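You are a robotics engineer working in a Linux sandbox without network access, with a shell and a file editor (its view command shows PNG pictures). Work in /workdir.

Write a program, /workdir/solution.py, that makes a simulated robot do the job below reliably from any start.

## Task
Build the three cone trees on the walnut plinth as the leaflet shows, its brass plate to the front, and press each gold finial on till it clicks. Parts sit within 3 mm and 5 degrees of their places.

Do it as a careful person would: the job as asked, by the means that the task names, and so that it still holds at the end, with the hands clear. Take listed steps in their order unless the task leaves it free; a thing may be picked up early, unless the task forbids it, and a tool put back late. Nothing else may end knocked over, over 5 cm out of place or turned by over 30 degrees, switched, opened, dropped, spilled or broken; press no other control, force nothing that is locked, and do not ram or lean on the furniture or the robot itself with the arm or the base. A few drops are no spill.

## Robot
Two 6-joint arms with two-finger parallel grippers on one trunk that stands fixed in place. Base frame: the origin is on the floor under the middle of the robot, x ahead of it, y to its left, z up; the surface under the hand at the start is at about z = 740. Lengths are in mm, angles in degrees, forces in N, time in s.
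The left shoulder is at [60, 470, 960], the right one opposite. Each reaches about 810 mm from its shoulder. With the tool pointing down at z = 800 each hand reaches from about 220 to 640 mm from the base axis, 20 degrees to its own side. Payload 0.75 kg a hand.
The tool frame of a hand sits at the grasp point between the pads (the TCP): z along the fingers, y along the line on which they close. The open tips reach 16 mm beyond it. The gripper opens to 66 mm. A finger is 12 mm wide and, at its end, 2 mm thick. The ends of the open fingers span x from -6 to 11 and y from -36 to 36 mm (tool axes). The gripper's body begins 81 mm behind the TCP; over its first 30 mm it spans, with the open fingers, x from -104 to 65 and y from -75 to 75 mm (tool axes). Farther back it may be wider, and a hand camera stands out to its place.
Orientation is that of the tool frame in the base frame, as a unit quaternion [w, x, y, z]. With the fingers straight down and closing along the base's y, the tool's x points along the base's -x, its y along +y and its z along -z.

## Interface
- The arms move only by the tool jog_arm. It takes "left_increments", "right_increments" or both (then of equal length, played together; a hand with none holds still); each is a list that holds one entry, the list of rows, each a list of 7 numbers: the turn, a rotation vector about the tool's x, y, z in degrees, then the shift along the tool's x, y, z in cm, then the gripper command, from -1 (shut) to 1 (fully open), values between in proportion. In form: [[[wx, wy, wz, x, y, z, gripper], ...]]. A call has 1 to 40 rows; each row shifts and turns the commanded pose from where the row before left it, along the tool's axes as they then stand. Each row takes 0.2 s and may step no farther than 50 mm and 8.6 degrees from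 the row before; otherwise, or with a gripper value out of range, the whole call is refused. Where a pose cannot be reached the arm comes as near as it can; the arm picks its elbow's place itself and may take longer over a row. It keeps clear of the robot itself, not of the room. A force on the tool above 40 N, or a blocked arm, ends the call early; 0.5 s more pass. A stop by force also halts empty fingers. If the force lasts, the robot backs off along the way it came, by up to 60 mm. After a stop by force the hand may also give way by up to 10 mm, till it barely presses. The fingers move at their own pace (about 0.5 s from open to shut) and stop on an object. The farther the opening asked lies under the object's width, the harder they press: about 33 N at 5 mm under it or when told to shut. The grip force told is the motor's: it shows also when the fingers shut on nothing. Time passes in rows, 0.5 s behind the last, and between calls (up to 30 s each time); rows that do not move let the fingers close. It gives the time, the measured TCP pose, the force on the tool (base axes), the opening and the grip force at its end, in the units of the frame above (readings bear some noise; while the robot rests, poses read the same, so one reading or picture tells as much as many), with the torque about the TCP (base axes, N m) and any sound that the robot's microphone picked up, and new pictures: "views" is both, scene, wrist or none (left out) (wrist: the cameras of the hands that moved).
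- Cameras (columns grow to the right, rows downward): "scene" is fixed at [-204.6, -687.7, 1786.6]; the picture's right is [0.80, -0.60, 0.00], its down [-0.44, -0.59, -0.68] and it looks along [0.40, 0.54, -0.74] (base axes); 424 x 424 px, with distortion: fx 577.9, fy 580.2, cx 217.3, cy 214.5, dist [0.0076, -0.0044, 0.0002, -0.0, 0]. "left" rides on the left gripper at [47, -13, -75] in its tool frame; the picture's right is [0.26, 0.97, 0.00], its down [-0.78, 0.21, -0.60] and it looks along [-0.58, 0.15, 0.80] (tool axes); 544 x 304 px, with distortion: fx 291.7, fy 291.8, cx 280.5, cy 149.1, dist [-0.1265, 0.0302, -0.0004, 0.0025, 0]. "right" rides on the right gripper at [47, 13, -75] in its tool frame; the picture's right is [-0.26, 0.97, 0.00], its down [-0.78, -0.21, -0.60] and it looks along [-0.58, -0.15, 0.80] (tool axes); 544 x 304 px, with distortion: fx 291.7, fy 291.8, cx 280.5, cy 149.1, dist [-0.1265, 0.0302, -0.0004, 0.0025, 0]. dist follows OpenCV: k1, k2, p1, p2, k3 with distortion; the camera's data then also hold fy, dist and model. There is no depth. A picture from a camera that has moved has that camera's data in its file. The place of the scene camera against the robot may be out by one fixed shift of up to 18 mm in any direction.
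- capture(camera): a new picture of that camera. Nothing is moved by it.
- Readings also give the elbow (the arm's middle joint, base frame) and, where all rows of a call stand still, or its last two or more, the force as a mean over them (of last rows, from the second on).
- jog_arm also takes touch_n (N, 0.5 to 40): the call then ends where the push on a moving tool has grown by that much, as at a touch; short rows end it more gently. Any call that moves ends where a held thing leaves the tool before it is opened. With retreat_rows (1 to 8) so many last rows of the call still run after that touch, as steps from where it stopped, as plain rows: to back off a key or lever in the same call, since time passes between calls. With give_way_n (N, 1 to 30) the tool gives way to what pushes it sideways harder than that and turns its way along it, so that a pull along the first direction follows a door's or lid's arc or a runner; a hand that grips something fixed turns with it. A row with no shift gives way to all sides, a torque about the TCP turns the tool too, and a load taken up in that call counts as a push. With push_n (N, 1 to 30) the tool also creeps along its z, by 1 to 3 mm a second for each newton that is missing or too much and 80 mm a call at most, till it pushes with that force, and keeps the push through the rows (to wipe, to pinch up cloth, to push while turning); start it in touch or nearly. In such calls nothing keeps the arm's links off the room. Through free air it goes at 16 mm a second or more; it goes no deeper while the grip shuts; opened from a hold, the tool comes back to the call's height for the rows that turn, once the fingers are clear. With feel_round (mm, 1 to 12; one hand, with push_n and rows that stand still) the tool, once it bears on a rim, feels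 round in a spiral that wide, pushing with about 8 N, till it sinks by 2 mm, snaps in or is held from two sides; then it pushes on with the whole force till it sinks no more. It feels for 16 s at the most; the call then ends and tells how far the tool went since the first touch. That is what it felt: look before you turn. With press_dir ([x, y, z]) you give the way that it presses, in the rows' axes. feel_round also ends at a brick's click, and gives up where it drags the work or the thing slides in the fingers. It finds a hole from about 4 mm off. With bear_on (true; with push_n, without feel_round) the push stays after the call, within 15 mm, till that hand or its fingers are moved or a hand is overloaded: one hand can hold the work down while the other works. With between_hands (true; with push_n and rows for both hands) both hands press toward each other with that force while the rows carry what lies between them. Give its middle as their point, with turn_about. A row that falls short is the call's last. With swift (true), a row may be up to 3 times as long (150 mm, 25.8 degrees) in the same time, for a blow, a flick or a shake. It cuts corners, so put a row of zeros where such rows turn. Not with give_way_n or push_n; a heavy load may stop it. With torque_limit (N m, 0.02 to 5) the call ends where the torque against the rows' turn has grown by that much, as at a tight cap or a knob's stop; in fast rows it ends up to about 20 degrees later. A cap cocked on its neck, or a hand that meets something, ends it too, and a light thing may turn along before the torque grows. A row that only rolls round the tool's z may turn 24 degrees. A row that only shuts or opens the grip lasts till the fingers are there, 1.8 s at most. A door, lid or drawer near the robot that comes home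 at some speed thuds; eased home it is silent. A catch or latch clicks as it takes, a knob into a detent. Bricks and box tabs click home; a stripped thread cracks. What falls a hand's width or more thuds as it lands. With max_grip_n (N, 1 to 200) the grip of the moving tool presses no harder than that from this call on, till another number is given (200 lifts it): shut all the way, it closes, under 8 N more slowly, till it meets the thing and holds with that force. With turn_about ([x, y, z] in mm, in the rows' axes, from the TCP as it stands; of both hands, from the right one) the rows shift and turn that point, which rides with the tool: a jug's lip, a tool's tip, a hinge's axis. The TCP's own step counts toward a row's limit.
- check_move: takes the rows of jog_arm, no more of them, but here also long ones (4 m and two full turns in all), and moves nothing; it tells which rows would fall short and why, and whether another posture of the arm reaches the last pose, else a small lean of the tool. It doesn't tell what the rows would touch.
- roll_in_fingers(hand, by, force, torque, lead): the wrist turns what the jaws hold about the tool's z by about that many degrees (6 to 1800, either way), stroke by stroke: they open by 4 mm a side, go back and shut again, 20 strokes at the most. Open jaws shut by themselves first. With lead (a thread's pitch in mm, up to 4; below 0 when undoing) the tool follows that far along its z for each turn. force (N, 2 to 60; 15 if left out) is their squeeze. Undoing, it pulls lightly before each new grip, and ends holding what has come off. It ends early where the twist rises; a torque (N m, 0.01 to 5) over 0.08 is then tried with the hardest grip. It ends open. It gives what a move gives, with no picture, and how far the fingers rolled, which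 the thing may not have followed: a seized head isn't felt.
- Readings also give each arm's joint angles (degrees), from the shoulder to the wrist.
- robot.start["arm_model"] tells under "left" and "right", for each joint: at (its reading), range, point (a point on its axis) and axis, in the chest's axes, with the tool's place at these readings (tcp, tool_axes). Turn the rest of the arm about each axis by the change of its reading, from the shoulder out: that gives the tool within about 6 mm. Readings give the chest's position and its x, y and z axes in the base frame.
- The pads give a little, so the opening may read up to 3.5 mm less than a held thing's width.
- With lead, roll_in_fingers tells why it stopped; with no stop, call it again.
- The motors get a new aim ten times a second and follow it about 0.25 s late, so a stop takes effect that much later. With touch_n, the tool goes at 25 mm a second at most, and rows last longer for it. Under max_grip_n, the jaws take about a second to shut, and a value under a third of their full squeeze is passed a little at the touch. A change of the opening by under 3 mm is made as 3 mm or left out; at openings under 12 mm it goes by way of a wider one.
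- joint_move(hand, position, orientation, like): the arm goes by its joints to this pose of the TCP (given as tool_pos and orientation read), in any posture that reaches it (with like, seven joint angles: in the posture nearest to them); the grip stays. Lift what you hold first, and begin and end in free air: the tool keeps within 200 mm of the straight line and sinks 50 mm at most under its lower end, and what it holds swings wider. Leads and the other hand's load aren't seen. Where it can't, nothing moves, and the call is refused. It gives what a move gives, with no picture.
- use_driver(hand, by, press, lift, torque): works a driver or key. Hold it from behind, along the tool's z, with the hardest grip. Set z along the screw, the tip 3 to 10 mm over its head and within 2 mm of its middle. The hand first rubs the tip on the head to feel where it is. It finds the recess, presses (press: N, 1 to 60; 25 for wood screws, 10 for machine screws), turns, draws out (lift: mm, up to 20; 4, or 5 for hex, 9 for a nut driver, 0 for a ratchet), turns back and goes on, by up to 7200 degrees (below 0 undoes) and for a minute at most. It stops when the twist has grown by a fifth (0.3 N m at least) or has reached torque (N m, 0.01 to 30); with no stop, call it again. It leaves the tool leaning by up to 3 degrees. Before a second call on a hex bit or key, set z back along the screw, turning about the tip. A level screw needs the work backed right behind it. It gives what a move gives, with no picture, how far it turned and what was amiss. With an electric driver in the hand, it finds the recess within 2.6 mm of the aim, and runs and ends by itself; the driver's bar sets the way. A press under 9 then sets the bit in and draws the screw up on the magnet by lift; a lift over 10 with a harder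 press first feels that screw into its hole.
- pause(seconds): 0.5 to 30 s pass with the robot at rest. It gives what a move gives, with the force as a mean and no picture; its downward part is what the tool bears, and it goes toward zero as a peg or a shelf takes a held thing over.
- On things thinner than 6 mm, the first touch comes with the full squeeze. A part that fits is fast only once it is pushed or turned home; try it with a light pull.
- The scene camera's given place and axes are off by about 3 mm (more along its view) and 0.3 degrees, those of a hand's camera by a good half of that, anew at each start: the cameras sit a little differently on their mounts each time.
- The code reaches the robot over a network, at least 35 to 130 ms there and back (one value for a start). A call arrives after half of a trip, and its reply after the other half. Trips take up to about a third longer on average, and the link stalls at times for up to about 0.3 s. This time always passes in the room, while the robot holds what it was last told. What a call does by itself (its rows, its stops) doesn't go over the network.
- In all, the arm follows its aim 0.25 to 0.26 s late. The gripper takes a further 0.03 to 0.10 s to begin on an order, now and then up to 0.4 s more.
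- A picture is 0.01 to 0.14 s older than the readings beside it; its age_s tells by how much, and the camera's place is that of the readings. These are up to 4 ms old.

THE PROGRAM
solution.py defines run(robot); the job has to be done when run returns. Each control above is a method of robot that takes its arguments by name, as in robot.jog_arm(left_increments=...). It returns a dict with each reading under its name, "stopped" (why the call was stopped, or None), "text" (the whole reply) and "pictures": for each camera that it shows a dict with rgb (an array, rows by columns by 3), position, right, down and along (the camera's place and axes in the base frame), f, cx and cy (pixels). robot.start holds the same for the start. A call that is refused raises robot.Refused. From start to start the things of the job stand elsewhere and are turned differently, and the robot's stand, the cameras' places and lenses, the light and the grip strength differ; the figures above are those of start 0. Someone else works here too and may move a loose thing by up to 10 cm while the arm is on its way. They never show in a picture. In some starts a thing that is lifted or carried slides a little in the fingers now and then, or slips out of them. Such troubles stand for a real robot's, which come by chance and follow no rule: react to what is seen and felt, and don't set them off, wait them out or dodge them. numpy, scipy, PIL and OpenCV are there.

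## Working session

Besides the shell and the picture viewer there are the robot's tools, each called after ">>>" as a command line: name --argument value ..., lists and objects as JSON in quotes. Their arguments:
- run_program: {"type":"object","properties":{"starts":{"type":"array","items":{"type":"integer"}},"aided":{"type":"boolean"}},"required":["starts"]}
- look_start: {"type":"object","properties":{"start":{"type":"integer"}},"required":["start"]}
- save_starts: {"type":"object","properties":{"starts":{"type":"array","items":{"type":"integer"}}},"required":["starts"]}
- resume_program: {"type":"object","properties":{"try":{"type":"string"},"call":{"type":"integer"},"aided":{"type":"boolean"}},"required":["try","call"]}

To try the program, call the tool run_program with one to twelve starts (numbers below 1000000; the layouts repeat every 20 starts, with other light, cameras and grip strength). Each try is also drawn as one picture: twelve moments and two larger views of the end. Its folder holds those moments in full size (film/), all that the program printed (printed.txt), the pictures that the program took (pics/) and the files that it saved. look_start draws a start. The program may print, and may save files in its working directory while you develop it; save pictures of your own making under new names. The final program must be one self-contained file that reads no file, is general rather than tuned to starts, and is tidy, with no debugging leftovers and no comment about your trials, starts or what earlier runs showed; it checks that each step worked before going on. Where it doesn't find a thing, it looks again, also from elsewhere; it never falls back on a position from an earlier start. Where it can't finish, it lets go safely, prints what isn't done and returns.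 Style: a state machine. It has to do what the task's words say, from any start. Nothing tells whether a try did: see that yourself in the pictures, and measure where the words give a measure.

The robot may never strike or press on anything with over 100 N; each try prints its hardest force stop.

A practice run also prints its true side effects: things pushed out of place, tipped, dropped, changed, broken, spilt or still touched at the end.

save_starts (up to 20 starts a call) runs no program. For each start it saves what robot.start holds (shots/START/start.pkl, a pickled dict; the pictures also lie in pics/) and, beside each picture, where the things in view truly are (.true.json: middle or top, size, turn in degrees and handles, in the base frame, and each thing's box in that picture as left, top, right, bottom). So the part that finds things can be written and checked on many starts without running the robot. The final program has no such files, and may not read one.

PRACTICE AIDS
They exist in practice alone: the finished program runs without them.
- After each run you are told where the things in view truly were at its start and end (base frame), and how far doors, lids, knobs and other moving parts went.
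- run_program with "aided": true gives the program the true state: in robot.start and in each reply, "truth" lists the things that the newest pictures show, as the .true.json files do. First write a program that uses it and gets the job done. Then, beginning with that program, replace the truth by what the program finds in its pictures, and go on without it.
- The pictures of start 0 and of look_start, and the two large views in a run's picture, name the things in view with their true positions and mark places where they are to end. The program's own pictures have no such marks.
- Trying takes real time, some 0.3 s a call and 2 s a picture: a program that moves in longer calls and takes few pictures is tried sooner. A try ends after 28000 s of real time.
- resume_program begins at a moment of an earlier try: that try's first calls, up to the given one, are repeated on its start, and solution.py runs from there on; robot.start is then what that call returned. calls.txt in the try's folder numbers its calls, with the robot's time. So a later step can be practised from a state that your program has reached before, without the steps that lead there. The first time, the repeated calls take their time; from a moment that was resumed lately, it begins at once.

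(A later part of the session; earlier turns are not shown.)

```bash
    strain = sum(np.maximum(term, 0) ** 2 for term in excess).max(1)
    return np.where(gap >= least, strain + (np.maximum(12 - gap, 0) / 4) ** 2, np.inf)


def grip_pose(scene, part, rot):
    """Where the tool stands when it grips a part with that rotation, and by how much the floor holds it up."""
    kind = part.kind
    place = part.pose.at(kind.grip) - rot @ [PAD_MIDDLE, 0, kind.depth]
    halves = np.outer([-1, 1], [kind.width / 2, kind.opening / 2 + 2]).ravel()
    tips = box((-1, 8), halves, (16.5,)) @ np.swapaxes(rot, -1, -2) + place[..., None, :]
    raised = np.maximum((scene.floor_at(tips) - 1.5 - tips[..., 2]).max(-1), 0)
    return place + raised[..., None] * UP, raised


def press_pose(finial, rot):
    return finial.pose.at(SHOULDER) - rot @ PRESS_TIP


def planned_load(kind, lean):
    """A part as it would sit in the fingers, in the tool's axes."""
    axis = UP @ attitude(0, lean)
    return Part(kind, Pose([PAD_MIDDLE, 0, kind.depth] - kind.grip * axis, axis))


def best_pick(kin, things, scene, part, lean):
    """The cost of the best way to pick a part up, and the tool's rotation."""
    kind = part.kind
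    rots = frame_of(part.pose.axis) @ attitude(AZIMUTHS, lean)
    places, raised = grip_pose(scene, part, rots)
    ups, backs = np.array([0, 1, 0.6, 0])[:, None] * DESCENT, np.array([0, 0, 0.4, 1])[:, None] * STAND_OFF
    ways = places[:, None] + ups * UP - backs * rots[:, None, :, 2]
    others = [thing for thing in things if thing is not part]
    if not part.stands() and part.bounds()[0][2] > PLINTH_TOP - 8:
        others = [thing for thing in others if thing is not scene.plinth]
    floor = TABLE_TOP - 3
    q, gap = Space(kin, others, kind.opening).along(rots[:, None], ways, floor)
    own = Space(kin, [part], kind.opening).along(rots[:, None], ways, floor)[1]
    lifts = places[:, None] + np.array([[0, 0, 20], [0, 0, LIFT]])
    lifting = Space(kin, others, kind.width).along(rots[:, None], lifts, floor)[1]
    cost = way_cost(q, np.where((own > 1.5) & (raised < 6.5), np.minimum(gap, lifting), -1)) + (raised / 2.5) ** 2
    return cost.min(), rots[cost.argmin()]


def best_seating(kin, things, load, seat, entry, least=5.5):
    """The cost of the best way to lower a load from entry into a pose, and the tool's rotation."""
    forward = unit(np.cross([0, 1, 0], load.pose.axis))
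    upright = np.array([forward, np.cross(load.pose.axis, forward), load.pose.axis])
    rots = frame_of(seat.axis) @ about(2, AZIMUTHS) @ upright
    places = np.linspace(entry + HOVER * UP, seat.foot + 2 * UP, 5) - (rots @ load.pose.foot)[:, None]
    retreat = places[:, -1:] - np.array([[0.4], [1]]) * STAND_OFF * rots[:, None, :, 2]
    ways = np.concatenate([places, retreat], 1)
    cost = way_cost(*Space(kin, things, load.kind.opening).along(rots[:, None], ways, BOARD_TOP - 1), least)
    return cost.min(), rots[cost.argmin()]


def best_press(kin, things, finial):
    """The cost of the best way to press a finial home, and the tool's rotation."""
    azimuths, leans = (grid.ravel() for grid in np.meshgrid(AZIMUTHS, (10, 18, 25, 35, 45)))
    rots = attitude(azimuths, leans)
    places = press_pose(finial, rots)[:, None]
    above = places + np.array([[0, 0, -6], [0, 0, 25]])
    ways = np.concatenate([above, places + 15 * UP - 0.7 * STAND_OFF * rots[:, None, :, 2]], 1)
    others = [thing for thing in things if thing is not finial]
    cost = way_cost(*Space(kin, others, PRESS_OPENING).along(rots[:, None], ways)) + leans / 15
    return cost.min(), rots[cost.argmin()]


def vantages(space, eye, marks, near, ignoring, rng):
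    """Up to two postures, close to a given one, from which the camera sees the marks from different sides.

    eye is the camera's view in the tool's axes."""
    swing, lean, reach, u, v = rng.uniform((-65, 0, 100, 0.12, 0.15), (65, 42, 210, 0.88, 0.85), (1200, 5)).T
    across = space.kin.pose(near)[0][:, 1]
    rots = attitude(np.degrees(np.arctan2(-across[0], across[1])) + swing, lean)
    spots = eye.eye + reach[:, None] * eye.rays(np.column_stack([u, v]) * eye.size)
    places = marks[0] - (rots @ spots[..., None])[..., 0]
    seen = eye.sees((marks - places[:, None]) @ rots, 8).mean(1)
    keep = np.flatnonzero(seen > 0.5)
    q, gap = space.along(rots[keep, None], places[keep, None])
    keep, q, gap = keep[gap > 14], q[gap > 14], gap[gap > 14]
    if not len(keep):
        return []
    eyes = places[keep] + rots[keep] @ eye.eye
    lines = marks + np.linspace(0.05, 0.8, 16)[:, None, None, None] * (eyes[:, None] - marks)
    hidden = (gaps(lines, [thing for thing in space.things if thing not in ignoring]) < 1).any(0).mean(1)
    effort = np.linalg.norm((q[:, 0] - near) * JOINT_LEVERS, axis=1)
    cost = 12 * (1 - seen[keep] + hidden) + 0.5 * way_cost(q, gap - 10) + reach[keep] / 100 + effort / 300
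    bearings = unit(eyes - marks[0])
    first = cost.argmin()
    apart = np.degrees(np.arccos(np.clip(bearings @ bearings[first], -1, 1)))
    second = (cost + (np.maximum(40 - apart, 0) / 16) ** 2).argmin()
    return [q[i, 0] for i in dict.fromkeys((second, first))]
E
cat > src/65_hold.py <<'E'


# ----------------------------------------------------------------------------- a part in the hand

IN_HAND = (0.8, 0.7, 0.8, 0.4, 0.8, 0.4)
SLID = (4.0, 0.7, 4.0, 1.0, 6.0, 1.0)
# Offsets to try at a mouth: along the camera's line of sight, which it judges worst, and across it.
PECKS = [(0, 0), (1.4, 0), (-1.4, 0), (0, 1.3), (0, -1.3), (2.9, 0), (-2.9, 0)]


class Hold:
    """A part in a hand's fingers; its moves are those of the part's foot."""

    def __init__(self, hand, part):
        self.hand, self.kind = hand, part.kind
        self.rot, pos = hand.pose()
        pose = part.pose.within(self.rot, pos)
        axis = unit(pose.axis * [1, 0, 1])
        self.gripped = Pose(pose.at(self.kind.grip) * [1, 0, 1] - self.kind.grip * axis, axis)
        self.load = Part(self.kind, self.gripped)

    def look(self):
        """A picture, in which the part's place in the fingers is measured anew."""
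        view = self.hand.look()
        shape, views, pivot = self.kind.shape, [view.from_tool()], self.kind.grip
        pose, support = fit_pose(shape, self.gripped, views, IN_HAND, pivot)
        swings = (0,) if support > 0.45 else (0, -15, 15, -30, 30, -45, 45)
        guesses = [self.gripped.stepped(np.array([0, 0, 0, 0, swing, 0.0]), pivot) for swing in swings]
        slid, better = max((fit_pose(shape, guess, views, SLID, pivot) for guess in guesses), key=lambda fit: fit[1])
        if better > max(support + 0.04, 0.35):
            pose = self.gripped = slid
        self.load.pose, self.support = pose, max(support, better)
        self.hand.view = view.past(Solid(self.load.surface()), *view.tool)
        return self.hand.view

    def firm(self):
        """Whether the fingers' opening tells that the part is between them."""
        return abs(self.hand.opening - self.kind.width) < 4.8

    def pose(self):
        return self.load.pose.moved(*self.hand.pose())

    def check(self, axis=UP):
        """Looks at the part, and aims the tool so that the part's axis is the given one."""
        view = self.look()
        now = self.rot @ self.load.pose.axis
        tilt = angle_between(now, axis)
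        if not self.firm() or tilt > 12:
            raise Trouble(f"the {self.kind.name} has slid in the fingers")
        if tilt > 0.7:
            self.rot = turn(tilt * unit(np.cross(now, axis))) @ self.rot
        return view

    def tool_place(self, foot):
        return foot - self.rot @ self.load.pose.foot

    def move(self, foot, **options):
        self.hand.slide(self.rot, self.tool_place(foot), **options)

    def rise(self, height):
        """Draws the part straight up till its foot is at that height."""
        foot = self.pose().foot
        for z in np.linspace(foot[2], height, max(int((height - foot[2]) / 10), 0) + 2)[1:]:
            self.move(foot * [1, 1, 0] + z * UP, step=5.0)

    def sink(self, start, end, step, patience):
        """Works the foot down a line to its end; False once it makes no headway so many times."""
        aim = lowest = self.pose().foot[2]
        stalls = 0
        while lowest > end[2] and stalls < patience:
            urge = 2.0 * max(stalls - 1, 0)
            aim = max(aim - step, lowest - max(step, 6) - urge, end[2] - 3.5 - urge)
            foot = end + (start - end) * np.clip((aim - end[2]) / (start[2] - end[2]), 0, 1)
            self.move(foot * [1, 1, 0] + aim * UP, step=5.0, free=False)
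            height = self.pose().foot[2]
            reached, wanted = (self.hand.joints(self.rot, self.tool_place(foot * [1, 1, 0] + z * UP)) for z in (height, aim))
            self.hand.make_up(0.45, (wanted - reached) * np.clip(1 - (lowest - height) / step, 0, 1))
            stalls = stalls + (height > aim + 3) if height > lowest - 0.8 else 0
            lowest = min(lowest, height)
        return lowest <= end[2]

    def enter(self, mouth):
        """Pecks about a mouth till the foot passes it; gives the place at which it did."""
        for along, across in PECKS:
            spot = mouth + along * np.cross(self.rot[:, 1], UP) + across * self.rot[:, 1] * [1, 1, 0]
            for above in (8, 5, 2.5):
                self.move(spot + above * UP)
            if self.sink(spot, spot - 4 * UP, 2.5, 3):
                return spot - 4 * UP
            self.move(spot + 5 * UP, free=False)
            self.check()
        raise Trouble(f"the {self.kind.name} did not go on")

    def set_down(self, start, seat):
        """Lowers the part till it is on its seat or bears on something; gives its height over the seat."""
        near = seat + (start - seat) * min(0.9, 8 / (start[2] - seat[2]))
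        if self.sink(start, near, 8, 5):
            self.sink(near, seat - (1.5 if self.kind.role in ("cone", "collar") else -0.5) * UP, 2.5, 3)
        return self.pose().foot[2] - seat[2]
E
cat > src/70_job.py <<'E'


# ----------------------------------------------------------------------------- the job

# Poses of the right hand (azimuth, lean, x, y, z); the left hand's are their mirror images.
PARK = (0, 0, 280, -480, 1070)
SURVEY = [(10, -10, 240, -470, 1040), (0, -20, 330, -310, 1070), (-70, -10, 480, -160, 1020),
          (20, -10, 220, -130, 1040), (60, 0, 280, -140, 1070), (60, -10, 310, -210, 1070),
          (90, -10, 300, -160, 1040), (120, -40, 350, -140, 1040), (120, 0, 460, -160, 1040),
          (90, 0, 470, -500, 1070), (110, -20, 300, -500, 1020)]
SURVEY_PLAY = np.array([25, 8, 45, 45, 20])
RELAY_COST = 7.0
MOST_TROUBLES = 16


def posture(kin, azimuth, lean, x, y, z):
    return kin.joints(attitude(kin.side * azimuth, lean), np.array([x, kin.side * y, z], float))


@dataclasses.dataclass
class Move:
    """A part's way: which hand takes it with what rotation, and to which tree or resting pose it goes."""

    hand: Hand
    part: Part
    rot: np.ndarray
    tree: int = None
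    rest: Pose = None
    views: list = None
    failures: int = 0


class Job:
    """The state machine: each state is a method that returns the next."""

    def __init__(self, robot):
        self.hands = [Hand(robot, "left"), Hand(robot, "right")]
        self.scene = self.move = self.hold = None
        self.troubles = self.relays = self.vain_tours = 0
        self.rng = np.random.default_rng(0)

    def run(self):
        state = self.calibrate
        while state is not None:
            try:
                state = state()
            except Trouble as trouble:
                print("trouble:", trouble)
                self.troubles += 1
                state = self.recover if self.troubles <= MOST_TROUBLES + 4 else None
        self.report()

    def report(self):
        """Prints what is not done."""
        trees = self.scene.trees if self.scene else [[], [], []]
        for tree, (side, parts) in enumerate(zip(("right", "middle", "left"), trees)):
            if len(parts) < len(LEAFLET):
                print(f"not done: the {side} tree lacks", ", ".join(step[tree].name for step in LEAFLET[len(parts):]))
            elif tree in self.scene.unpressed:
                print(f"not done: the {side} tree's finial has not clicked")

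    # ------------------------------------------------------------------------- getting about

    def other(self, hand):
        return self.hands[hand is self.hands[0]]

    def obstacles(self, hand, parked=True):
        other = self.other(hand)
        q = posture(other.kin, *PARK) if parked else other.q
        return (self.scene.things() if self.scene else []) + ROBOT_BODY + arm_blocks(other.kin, q)

    def load_of(self, hand):
        return self.hold.load if self.hold and self.hold.hand is hand else None

    def space(self, hand):
        return Space(hand.kin, self.obstacles(hand, parked=False), hand.opening, self.load_of(hand))

    def look(self, hand):
        return self.hold.look() if self.load_of(hand) else hand.look()

    def go(self, hand, q):
        if np.abs(q - hand.q).max() < 2:
            return
        for margin in (20, 10, 4):
            corners = self.space(hand).route(hand.q, q, margin)
            if corners is not None:
                return hand.travel(corners)
        raise Trouble(f"no free way for the {hand.name} hand")

    def park(self, hand):
        self.go(hand, posture(hand.kin, *PARK))

    def tour(self, look):
        """What look gives at each hand's survey poses, which shift after a tour in vain."""
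        sights = []
        for hand in self.hands:
            self.park(hand)
        for hand in self.hands:
            for pose in SURVEY:
                shifts = self.rng.uniform(-1, 1, (8, 5)) * SURVEY_PLAY * min(self.vain_tours, 1)
                options = [q for q in (posture(hand.kin, *(pose + shift)) for shift in shifts) if not np.isnan(q).any()]
                options = [q for q in options if self.space(hand).room(q[None])[0] > 24]
                if options:
                    self.go(hand, options[0])
                    sights.append((hand, look(hand)))
            self.park(hand)
        self.vain_tours += 1
        return sights

    # ------------------------------------------------------------------------- planning

    def hover(self, hand, load, seat, entry):
        """The tool's rotation for bringing a load into a pose, and the posture in which it hangs over the entry."""
        cost, rot = best_seating(hand.kin, self.obstacles(hand), load, seat, entry, least=0.5)
        if cost == np.inf:
            raise Trouble(f"no room to put the {load.kind.name} in its place")
        return rot, hand.joints(rot, entry + HOVER * UP - rot @ load.pose.foot)

    def resting_place(self, hand, load, lying, onward=lambda part: 0.0):
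        """The best free pose on the board to leave a load in; onward gives the cost of going on from there."""
        board, kind, things = self.scene.board, load.kind, self.obstacles(hand)
        least, best = np.inf, None
        for x, y, azimuth in self.rng.uniform((-150, -330, 0), (150, 330, 360), (400 if lying else 150, 3)):
            spot = board.middle + board.rot @ [x, y, 4]
            left = Part(kind, kind.lying(spot, azimuth) if lying else Pose(spot))
            if gaps(left.surface(), things).min() > 22:
                cost = best_seating(hand.kin, things, load, left.pose, left.pose.foot)[0]
                cost += onward(left) if cost < least else 0
                if cost < least:
                    least, best = cost, left.pose
        if best is None:
            raise Trouble(f"no spot to put the {kind.name} down")
        return best

    def plan_move(self, parts, kinds):
        """The easiest of the moves that take loose parts to the trees, directly or by way of the board."""
        scene, ways = self.scene, list(itertools.product(self.hands, LEANS))

        def picks_of(part, numbers):
            return [best_pick(hand.kin, self.obstacles(hand), scene, part, lean) for hand, lean in (ways[i] for i in numbers)]

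        def seat_cost(tree, hand, lean):
            things = [thing for thing in self.obstacles(hand) if thing not in parts]
            cost = best_seating(hand.kin, things, planned_load(kinds[tree], lean), *scene.way_onto(tree))[0]
            return cost + abs(lean - LEANS[0]) / 12

        picks = {part: picks_of(part, range(len(ways))) for part in parts}
        pick_costs = {part: np.array([cost for cost, _ in picks[part]]) for part in parts}
        seat_costs = {tree: np.array([seat_cost(tree, *way) for way in ways]) for tree in kinds}
        pairs = [(part, tree) for part in parts for tree, kind in kinds.items()
                 if part.kind.name == kind.name and scene.threaded_on(part) in (None, tree)]
        direct = {(part, tree): (pick_costs[part] + seat_costs[tree]).min() for part, tree in pairs}
        relayed = {(part, tree): pick_costs[part].min() + seat_costs[tree].min() + RELAY_COST * 3 ** self.relays
                   + 50 * (part.kind.role == "rod" and part.stands()) for part, tree in pairs}
        costs = {pair: min(direct[pair], relayed[pair], 200) for pair in pairs}
        orders = itertools.permutations(parts + [None] * (len(kinds) - len(parts)))
        order = min(orders, key=lambda order: sum(costs.get(pair, 1000) for pair in zip(order, kinds)))
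        part, tree = min(zip(order, kinds), key=lambda pair: costs.get(pair, 1000) - 100 * (
            pair in costs and scene.threaded_on(pair[0]) is not None))
        if costs.get((part, tree), 200) == 200:
            raise Trouble(f"no {kinds[tree].role} can be reached")
        part.kind = kinds[tree]
        if direct[part, tree] <= relayed[part, tree]:
            way = (pick_costs[part] + seat_costs[tree]).argmin()
            return Move(ways[way][0], part, picks[part][way][1], tree=tree)
        lying = not part.stands() or part.kind.role == "rod"
        way, takers = pick_costs[part].argmin(), np.argsort(seat_costs[tree])[:8 if lying else 2]
        move = Move(ways[way][0], part, picks[part][way][1])
        move.rest = self.resting_place(move.hand, self.coming_load(move), lying, lambda left: min(
            cost + seat_costs[tree][i] for i, (cost, _) in zip(takers, picks_of(left, takers))))
        self.relays += 1
        return move

    def coming_load(self, move):
        return Part(move.part.kind, move.part.pose.within(move.rot, grip_pose(self.scene, move.part, move.rot)[0]))

    def plan_press(self, tree):
        finial = self.scene.trees[tree][-1]
        ways = [best_press(hand.kin, self.obstacles(hand), finial) for hand in self.hands]
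        way = np.argmin([cost for cost, _ in ways])
        if ways[way][0] == np.inf:
            raise Trouble("a finial cannot be reached")
        return Move(self.hands[way], finial, ways[way][1], tree=tree)

    # ------------------------------------------------------------------------- states

    def calibrate(self):
        """Looks the table over, finds the arms' errors from those pictures, and then the parts."""
        pictures = self.tour(Hand.picture)
        for hand in self.hands:
            hand.fix_mount()
        for hand in self.hands:
            hand.kin.cal = CAL_START.copy()
        views = [HandView(picture, hand.kin, hand.opening) for hand, picture in pictures]
        holes = Calibration(views).solve()
        for (hand, _), view in zip(pictures, views):
            hand.view = view
        self.scene = Scene(holes, Plan(views, *TABLE_AREA))
        return self.choose

    def survey(self):
        """Looks the table over again."""
        scene, held = self.scene, self.hold and self.hold.load
        views = [view for _, view in self.tour(self.look)]
        plan = Plan(views, *TABLE_AREA)
        scene.follow_plinth(plan)
        scene.take_stock(plan, held)
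        for tree, kind in scene.wanted().items():
            if kind.name in [lost.name for lost in scene.missing(kind.role, held)]:
                near = nearest_views(views, scene.way_onto(tree)[0].at(kind.shape.height))
                part = scene.see_placed(tree, kind, near)
                if part:
                    scene.book(tree, part, near)
        return self.carry if held else self.choose

    def choose(self):
        """Picks the next move of the leaflet's present step."""
        scene, kinds = self.scene, self.scene.wanted()
        self.move = None
        if scene.unpressed:
            self.move = self.plan_press(min(scene.unpressed))
            return self.sight
        if not kinds:
            return self.finish
        role = next(iter(kinds.values())).role
        parts = [part for part in scene.loose if part.kind.role == role]
        if len(parts) < len(kinds) and (not parts or self.vain_tours < 2):
            raise Trouble(f"a {role} was not found")
        self.move = self.plan_move(parts, kinds)
        in_the_way = scene.threaded_on(self.move.part) is not None
        return self.approach if self.move.tree is None or in_the_way else self.sight

    def sight(self):
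        """Measures the top of the tree from two sides, with the hand that is going to work there."""
        scene, move, hand, tree = self.scene, self.move, self.move.hand, self.move.tree
        self.park(self.other(hand))
        if tree in scene.unpressed:
            near = hand.joints(move.rot, press_pose(move.part, move.rot) + 25 * UP)
            top = move.part.top()
        else:
            seat, top = scene.way_onto(tree)
            near = self.hover(hand, self.load_of(hand) or self.coming_load(move), seat, top)[1]
        marks = top + np.vstack([[0, 0, 0], 11 * RING[::8]] + [[0, 0, 7], [0, 0, -12], [0, 0, -22]] * bool(scene.trees[tree]))
        move.views = []
        for q in vantages(self.space(hand), hand.view.from_tool(), marks, near, scene.trees[tree] + [scene.plinth], self.rng):
            self.go(hand, q)
            move.views.append(self.look(hand))
        scene.see_top(tree, move.views)
        return self.press if tree in scene.unpressed else self.mate if self.hold else self.approach

    def approach(self):
        """Brings the hand before the part and measures it from there."""
        hand, part, rot = self.move.hand, self.move.part, self.move.rot
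        self.park(self.other(hand))
        self.go(hand, hand.joints(rot, grip_pose(self.scene, part, rot)[0] - STAND_OFF * rot[:, 2]))
        hand.set_opening(part.kind.opening)
        spread = (2, 2, 0.5, 0.5, 0.5, 0) if part.stands() else (2, 2, 0.5, 1, 1, 4)
        pose, support = fit_pose(part.kind.shape, part.pose, [hand.look()], spread, part.kind.grip)
        if support < LEAST_SUPPORT[part.kind.role]:
            raise Trouble(f"the {part.kind.name} is no longer where it was")
        part.pose = pose
        return self.grasp

    def grasp(self):
        """Comes down on the part, closes the fingers and lifts it."""
        scene, hand, part, rot = self.scene, self.move.hand, self.move.part, self.move.rot
        place = grip_pose(scene, part, rot)[0]
        for up, back in ((0.7, 18), (1, 0), (0.4, 0), (0, 0)):
            hand.slide(rot, place + up * DESCENT * UP - back * rot[:, 2])
        hand.settle(rot, place, 2.0, 2)
        hand.set_opening(0, rest=5, max_grip_n=part.kind.force)
        hold = Hold(hand, part)
        if not hold.firm():
            raise Trouble(f"the fingers missed the {part.kind.name}")
        scene.loose.remove(part)
        self.hold, foot, tree = hold, hold.pose().foot, scene.threaded_on(part)
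        if tree is not None:
            hold.rise(max(scene.way_onto(tree)[1][2] + HOVER, foot[2] + 10))
        elif part.kind.role == "rod" and part.stands():
            hold.rise(foot[2] + LIFT)
        else:
            hold.move(foot + LIFT * UP, step=8.0)
        return self.carry

    def carry(self):
        """Sees how the part sits in the fingers."""
        self.hold.look()
        if not self.hold.firm():
            raise Trouble(f"the {self.hold.kind.name} has slipped")
        return self.leave if self.move.tree is None else self.mate if self.move.views else self.sight

    def mate(self):
        """Threads the part onto its tree and lowers it."""
        scene, hold, hand, tree = self.scene, self.hold, self.hold.hand, self.move.tree
        role = hold.kind.role
        hold.rot, q = self.hover(hand, hold.load, *scene.way_onto(tree))
        self.go(hand, q)
        view = hold.check()
        if role == "finial":
            scene.see_top(tree, self.move.views + [view])
        seat, entry = scene.way_onto(tree)
        hand.clicked = False
        if role in ("cone", "collar"):
            start = entry + 5 * UP
            hold.move(start)
        else:
            start = hold.enter(entry)
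        if role in ("spool", "disc"):
            start = hold.enter(entry - TENON_LENGTH * UP)
        if role == "finial":
            hold.sink(start, start - 3 * UP, 2.5, 2)
            hold.check()
        elif hold.set_down(start, seat.foot) > (12 if role == "rod" else 5):
            raise Trouble(f"the {hold.kind.name} did not go all the way down")
        return self.release

    def leave(self):
        """Puts the part down on the board, or a rod back into the rack."""
        hold, rest = self.hold, self.move.rest
        slot = hold.kind.role == "rod" and rest.axis[2] > 0.7
        entry = rest.foot + 25 * slot * UP
        hold.rot, q = self.hover(hold.hand, hold.load, rest, entry)
        self.go(hold.hand, q)
        hold.check(rest.axis)
        hold.set_down(hold.enter(entry) if slot else entry + HOVER * UP, rest.foot)
        return self.release

    def release(self):
        """Lets go, draws back and looks whether the part sits as it should."""
        scene, kind, hand, tree = self.scene, self.hold.kind, self.hold.hand, self.move.tree
        hand.relax()
        hand.set_opening(kind.opening, rest=3)
        self.hold = None
        rot, pos = hand.pose()
        hand.slide(rot, pos - STAND_OFF * rot[:, 2], rest=1)
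        views = [hand.look()]
        if tree is None:
            scene.loose.append(Part(kind, self.move.rest))
            return self.choose
        part = scene.see_placed(tree, kind, views, 4.0 * (kind.role == "finial" and not hand.clicked))
        if part is None:
            raise Trouble(f"the {kind.name} is not on its tree")
        if not scene.book(tree, part, views):
            self.troubles += 1
            return self.choose if self.troubles <= MOST_TROUBLES else self.finish
        if hand.clicked:
            scene.unpressed.discard(tree)
        self.relays = self.vain_tours = 0
        return self.choose

    def press(self):
        """Presses a finial home with the fingertips, and looks at it."""
        scene, hand, finial, rot, tree = self.scene, self.move.hand, self.move.part, self.move.rot, self.move.tree
        place, home = press_pose(finial, rot), scene.holes[tree][2] + finial.kind.seat
        self.go(hand, hand.joints(rot, place + 25 * UP))
        hand.set_opening(PRESS_OPENING, rest=3)
        for above in (14, 10, 6, 3):
            hand.slide(rot, place + above * UP)
        hand.clicked = False
        hand.bear_down(rot, place, place[2] - max(finial.pose.foot[2] - home, 0) - 7)
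        if hand.clicked:
            scene.unpressed.discard(tree)
        hand.slide(rot, hand.pose()[1] + 18 * UP, step=6.0)
        hand.set_opening(finial.kind.opening)
        hand.slide(rot, place + 12 * UP - 0.7 * STAND_OFF * rot[:, 2], rest=1)
        scene.see_top(tree, [hand.look()])
        if tree in scene.unpressed:
            raise Trouble("the finial did not click")
        return self.choose

    def back_off(self, hand):
        """Takes a hand straight out of where it works: up if it holds a part, else open and backward."""
        hand.send([], rest=3)
        if self.hold and not self.hold.firm():
            self.hold = None
        if self.hold is None:
            hand.set_opening(self.move.part.kind.opening, rest=3)
        rot, pos = hand.pose()
        close = self.space(hand).room(hand.q[None])[0] < 12
        if close and self.hold:
            self.hold.rot, foot = rot, self.hold.pose().foot
            tree = self.scene.threaded_on(Part(self.hold.kind, self.hold.pose()))
            clear = BOARD_TOP + LIFT if tree is None else self.scene.way_onto(tree)[1][2] + HOVER
            self.hold.rise(max(clear, foot[2] + 5))
        elif close:
            hand.slide(rot, pos - STAND_OFF * rot[:, 2])
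        rot, pos = hand.pose()
        shifts = np.array([up * UP - back * rot[:, 2] for up in (110, 70) for back in (0, 40, 80)])
        _, gap = self.space(hand).along(rot, pos + np.linspace(0.25, 1, 4)[:, None] * shifts[:, None])
        if pos[2] < 900 and gap.max() > 8 and self.hold is None:
            hand.slide(rot, pos + shifts[np.argmax(gap > 8)], step=20.0)

    def recover(self):
        """Gets clear after a trouble, and then tries again, puts the part down or looks about."""
        move, last = self.move, self.troubles > MOST_TROUBLES
        if move:
            self.back_off(move.hand)
            move.failures, move.views = move.failures + 1, None
        if self.hold and (last or move.failures > 2):
            part, rod = move.part, self.hold.kind.role == "rod"
            if rod and part.stands() and self.scene.threaded_on(part) is None:
                move.rest = part.pose
            else:
                move.rest = self.resting_place(move.hand, self.hold.load, rod or not part.stands())
            move.tree = None
            return self.carry
        if last:
            return self.finish
        if self.hold and move.failures == 1:
            return self.carry
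        return self.survey if self.scene else self.calibrate

    def finish(self):
        for hand in self.hands:
            self.park(hand)


def run(robot):
    Job(robot).run()
E
python3 - <<'E'
p='/workdir/dev/wrap.py'; s=open(p).read()
s=s.replace("'calibrate survey choose approach grasp carry sight mate leave release recover finish inspect check regrip'","'calibrate survey choose approach grasp carry sight mate leave release recover finish press'")
s=s.replace("""if r.__name__ == 'approach': log('   ==', m.hand.name, m.part.kind.name, m.part.pose.foot, 'tilt %.0f' % tilt(m.part.pose), '->', m.tree, m.spot, 'lean %.0f' % angle_between(-m.rot[:, 2], m.part.pose.axis), 'q', m.hand.kin.joints(m.rot, grip_pose(m.part, m.rot)))""",
"""if m: log('   ==', m.hand.name, ('press ' if m.tree in j.scene.unpressed else '') + m.part.kind.name, m.part.pose.foot, 'tilt %.0f' % tilt(m.part.pose), '->', m.tree, m.rest and (m.rest.foot, m.rest.axis), 'lean %.0f' % angle_between(-m.rot[:, 2], m.part.pose.axis), 'q', m.hand.kin.joints(m.rot, grip_pose(j.scene, m.part, m.rot)[0]))""")
s=s.replace("if who == 'look': record(who, r, shape, guess, views, spread, pivot)","if who == 'look' and spread is IN_HAND: record(who, r, shape, guess, views, spread, pivot)")
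s=s.replace("'<listcomp>', 'look',","'<listcomp>', '<genexpr>', 'look',")
s=s.replace("    wrap(Trouble,","    wrap(Scene, 'book', after=lambda r, s, tree, part, views: log('   book', tree, part.kind.name, r))\n    wrap(Trouble,")
s=s.replace("""            if isinstance(o, dict) and 'text' in o: return ('none',)""","""            if isinstance(o, dict) and 'text' in o or isinstance(o, View): return ('none',)""")
s=s.replace("for h in job.hands: h.read(robot.start)","for h in job.hands: h.read(robot.start) if h.name + '_opening' in robot.start else None; h.look()")
open(p,'w').write(s)
E
./build.sh; cat dev/fake.py | head -80; cat dev/sumlog.py
```

```text
class Fake:
    """dead-band joints with Cartesian aim noise"""
    def __init__(s,name,q,seed=0,sp=.3,sr=.145,walk=1.4,fscale=1.):
        s.name=name; s.k=Kinematics(1 if name=='right' else -1); s.rng=np.random.default_rng(seed); s.q=np.array(q,float); s.R,s.p=s.k.read_pose(s.q)
        s.sp,s.sr,s.walk=sp,sr,walk; s.fs=fscale*np.exp(s.rng.normal(0,.15,6)); s.calls=0; s.start=s.reply()
    def reply(s):
        R,p=s.k.read_pose(s.q); R=R@turn(s.rng.normal(0,.06,3)); x,y,z,w=Rotation.from_matrix(R).as_quat()
        return {s.name+'_orientation':np.round([w,x,y,z],3),s.name+'_tool_pos':np.round(p+s.rng.normal(0,.08,3),1),s.name+'_opening':9,'text':'','stopped':None,s.name+'_joint angles':np.insert(s.q.round(1),2,0)}
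    def jog_arm(s,**k):
        s.calls+=1; rows=np.array(k[s.name+'_increments'][0])
        if abs(rows[:,:6]).max()==0: return s.reply()
        n_p=s.rng.normal(0,s.sp,3); n_r=s.rng.normal(0,s.sr,3); s.p=s.p+s.rng.normal(0,s.sp*s.walk,3)
        for row in rows:
            s.p=s.p+s.R@row[3:6]*10; s.R=s.R@turn(row[:3]); aim=s.k.read_joints(s.R@turn(n_r),s.p+n_p)
            if np.isnan(aim).any(): continue
            f=s.fs*(FRICTION+np.array([0,.00163*np.linalg.norm((s.k.chain(s.q)[1]-s.k.shoulder)[:2]),0,0,0,0]))
            s.q=np.clip(s.q,aim-f,aim+f)
        return s.reply()
import sys,re,glob
for f in sorted(glob.glob(f'/workdir/runs/{sys.argv[1]}*/log.txt')):
    out=[]
    for l in open(f):
        m=re.match(r'   == (\w)\w+ (.*?) \[.*tilt (\d+) -> (\w+) .*lean (\d+)',l)
        if m: out.append(f' {m[2].split()[-1][:3]}{m[4][0]}{m[1]}{m[5]}'+('~' if int(m[3])>3 else '')+':')
        m=re.match(r'      sink \d+ (True|False)',l)
        if m: out.append('.' if m[1]=='True' else 'x')
        m=re.match(r'   TROUBLE (\d+) (.*)',l)
        if m: out.append('{'+(m[1]+' '+m[2].replace('the ','')[:26] if 'refused' not in m[2] else 'R')+'}')
        if 'snap' in l and '!!' in l: out.append('*')
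        if 'thud' in l and '!!' in l: out.append('(thud)')
    print(f.split('/')[-2],re.sub(r'(\{R\})+','{R}',re.sub(r'(\{\d+ (a \w+ was not found)\})(\{\d+ \2\})+',r'\1+',''.join(out))))
```

```bash
cd /workdir && wc -l src/*.py && ls runs | tail -20
```

```text
   88 src/10_geometry.py
   92 src/20_arm.py
   32 src/25_gripper.py
   97 src/30_view.py
   85 src/35_shape.py
  133 src/37_parts.py
  114 src/40_fit.py
   44 src/42_holes.py
  126 src/44_calibrate.py
  189 src/46_find.py
  174 src/50_hand.py
  247 src/55_scene.py
  114 src/60_plan.py
   99 src/65_hold.py
  419 src/70_job.py
 2053 total
017_start23
017_start27
017_start28
017_start29
017_start33
017_start35
017_start38
018_start23
019_start23
020_start0
021_start23
022_start23
022_start27
022_start29
023_start41
023_start42
023_start44
023_start45
023_start47
023_start49
```

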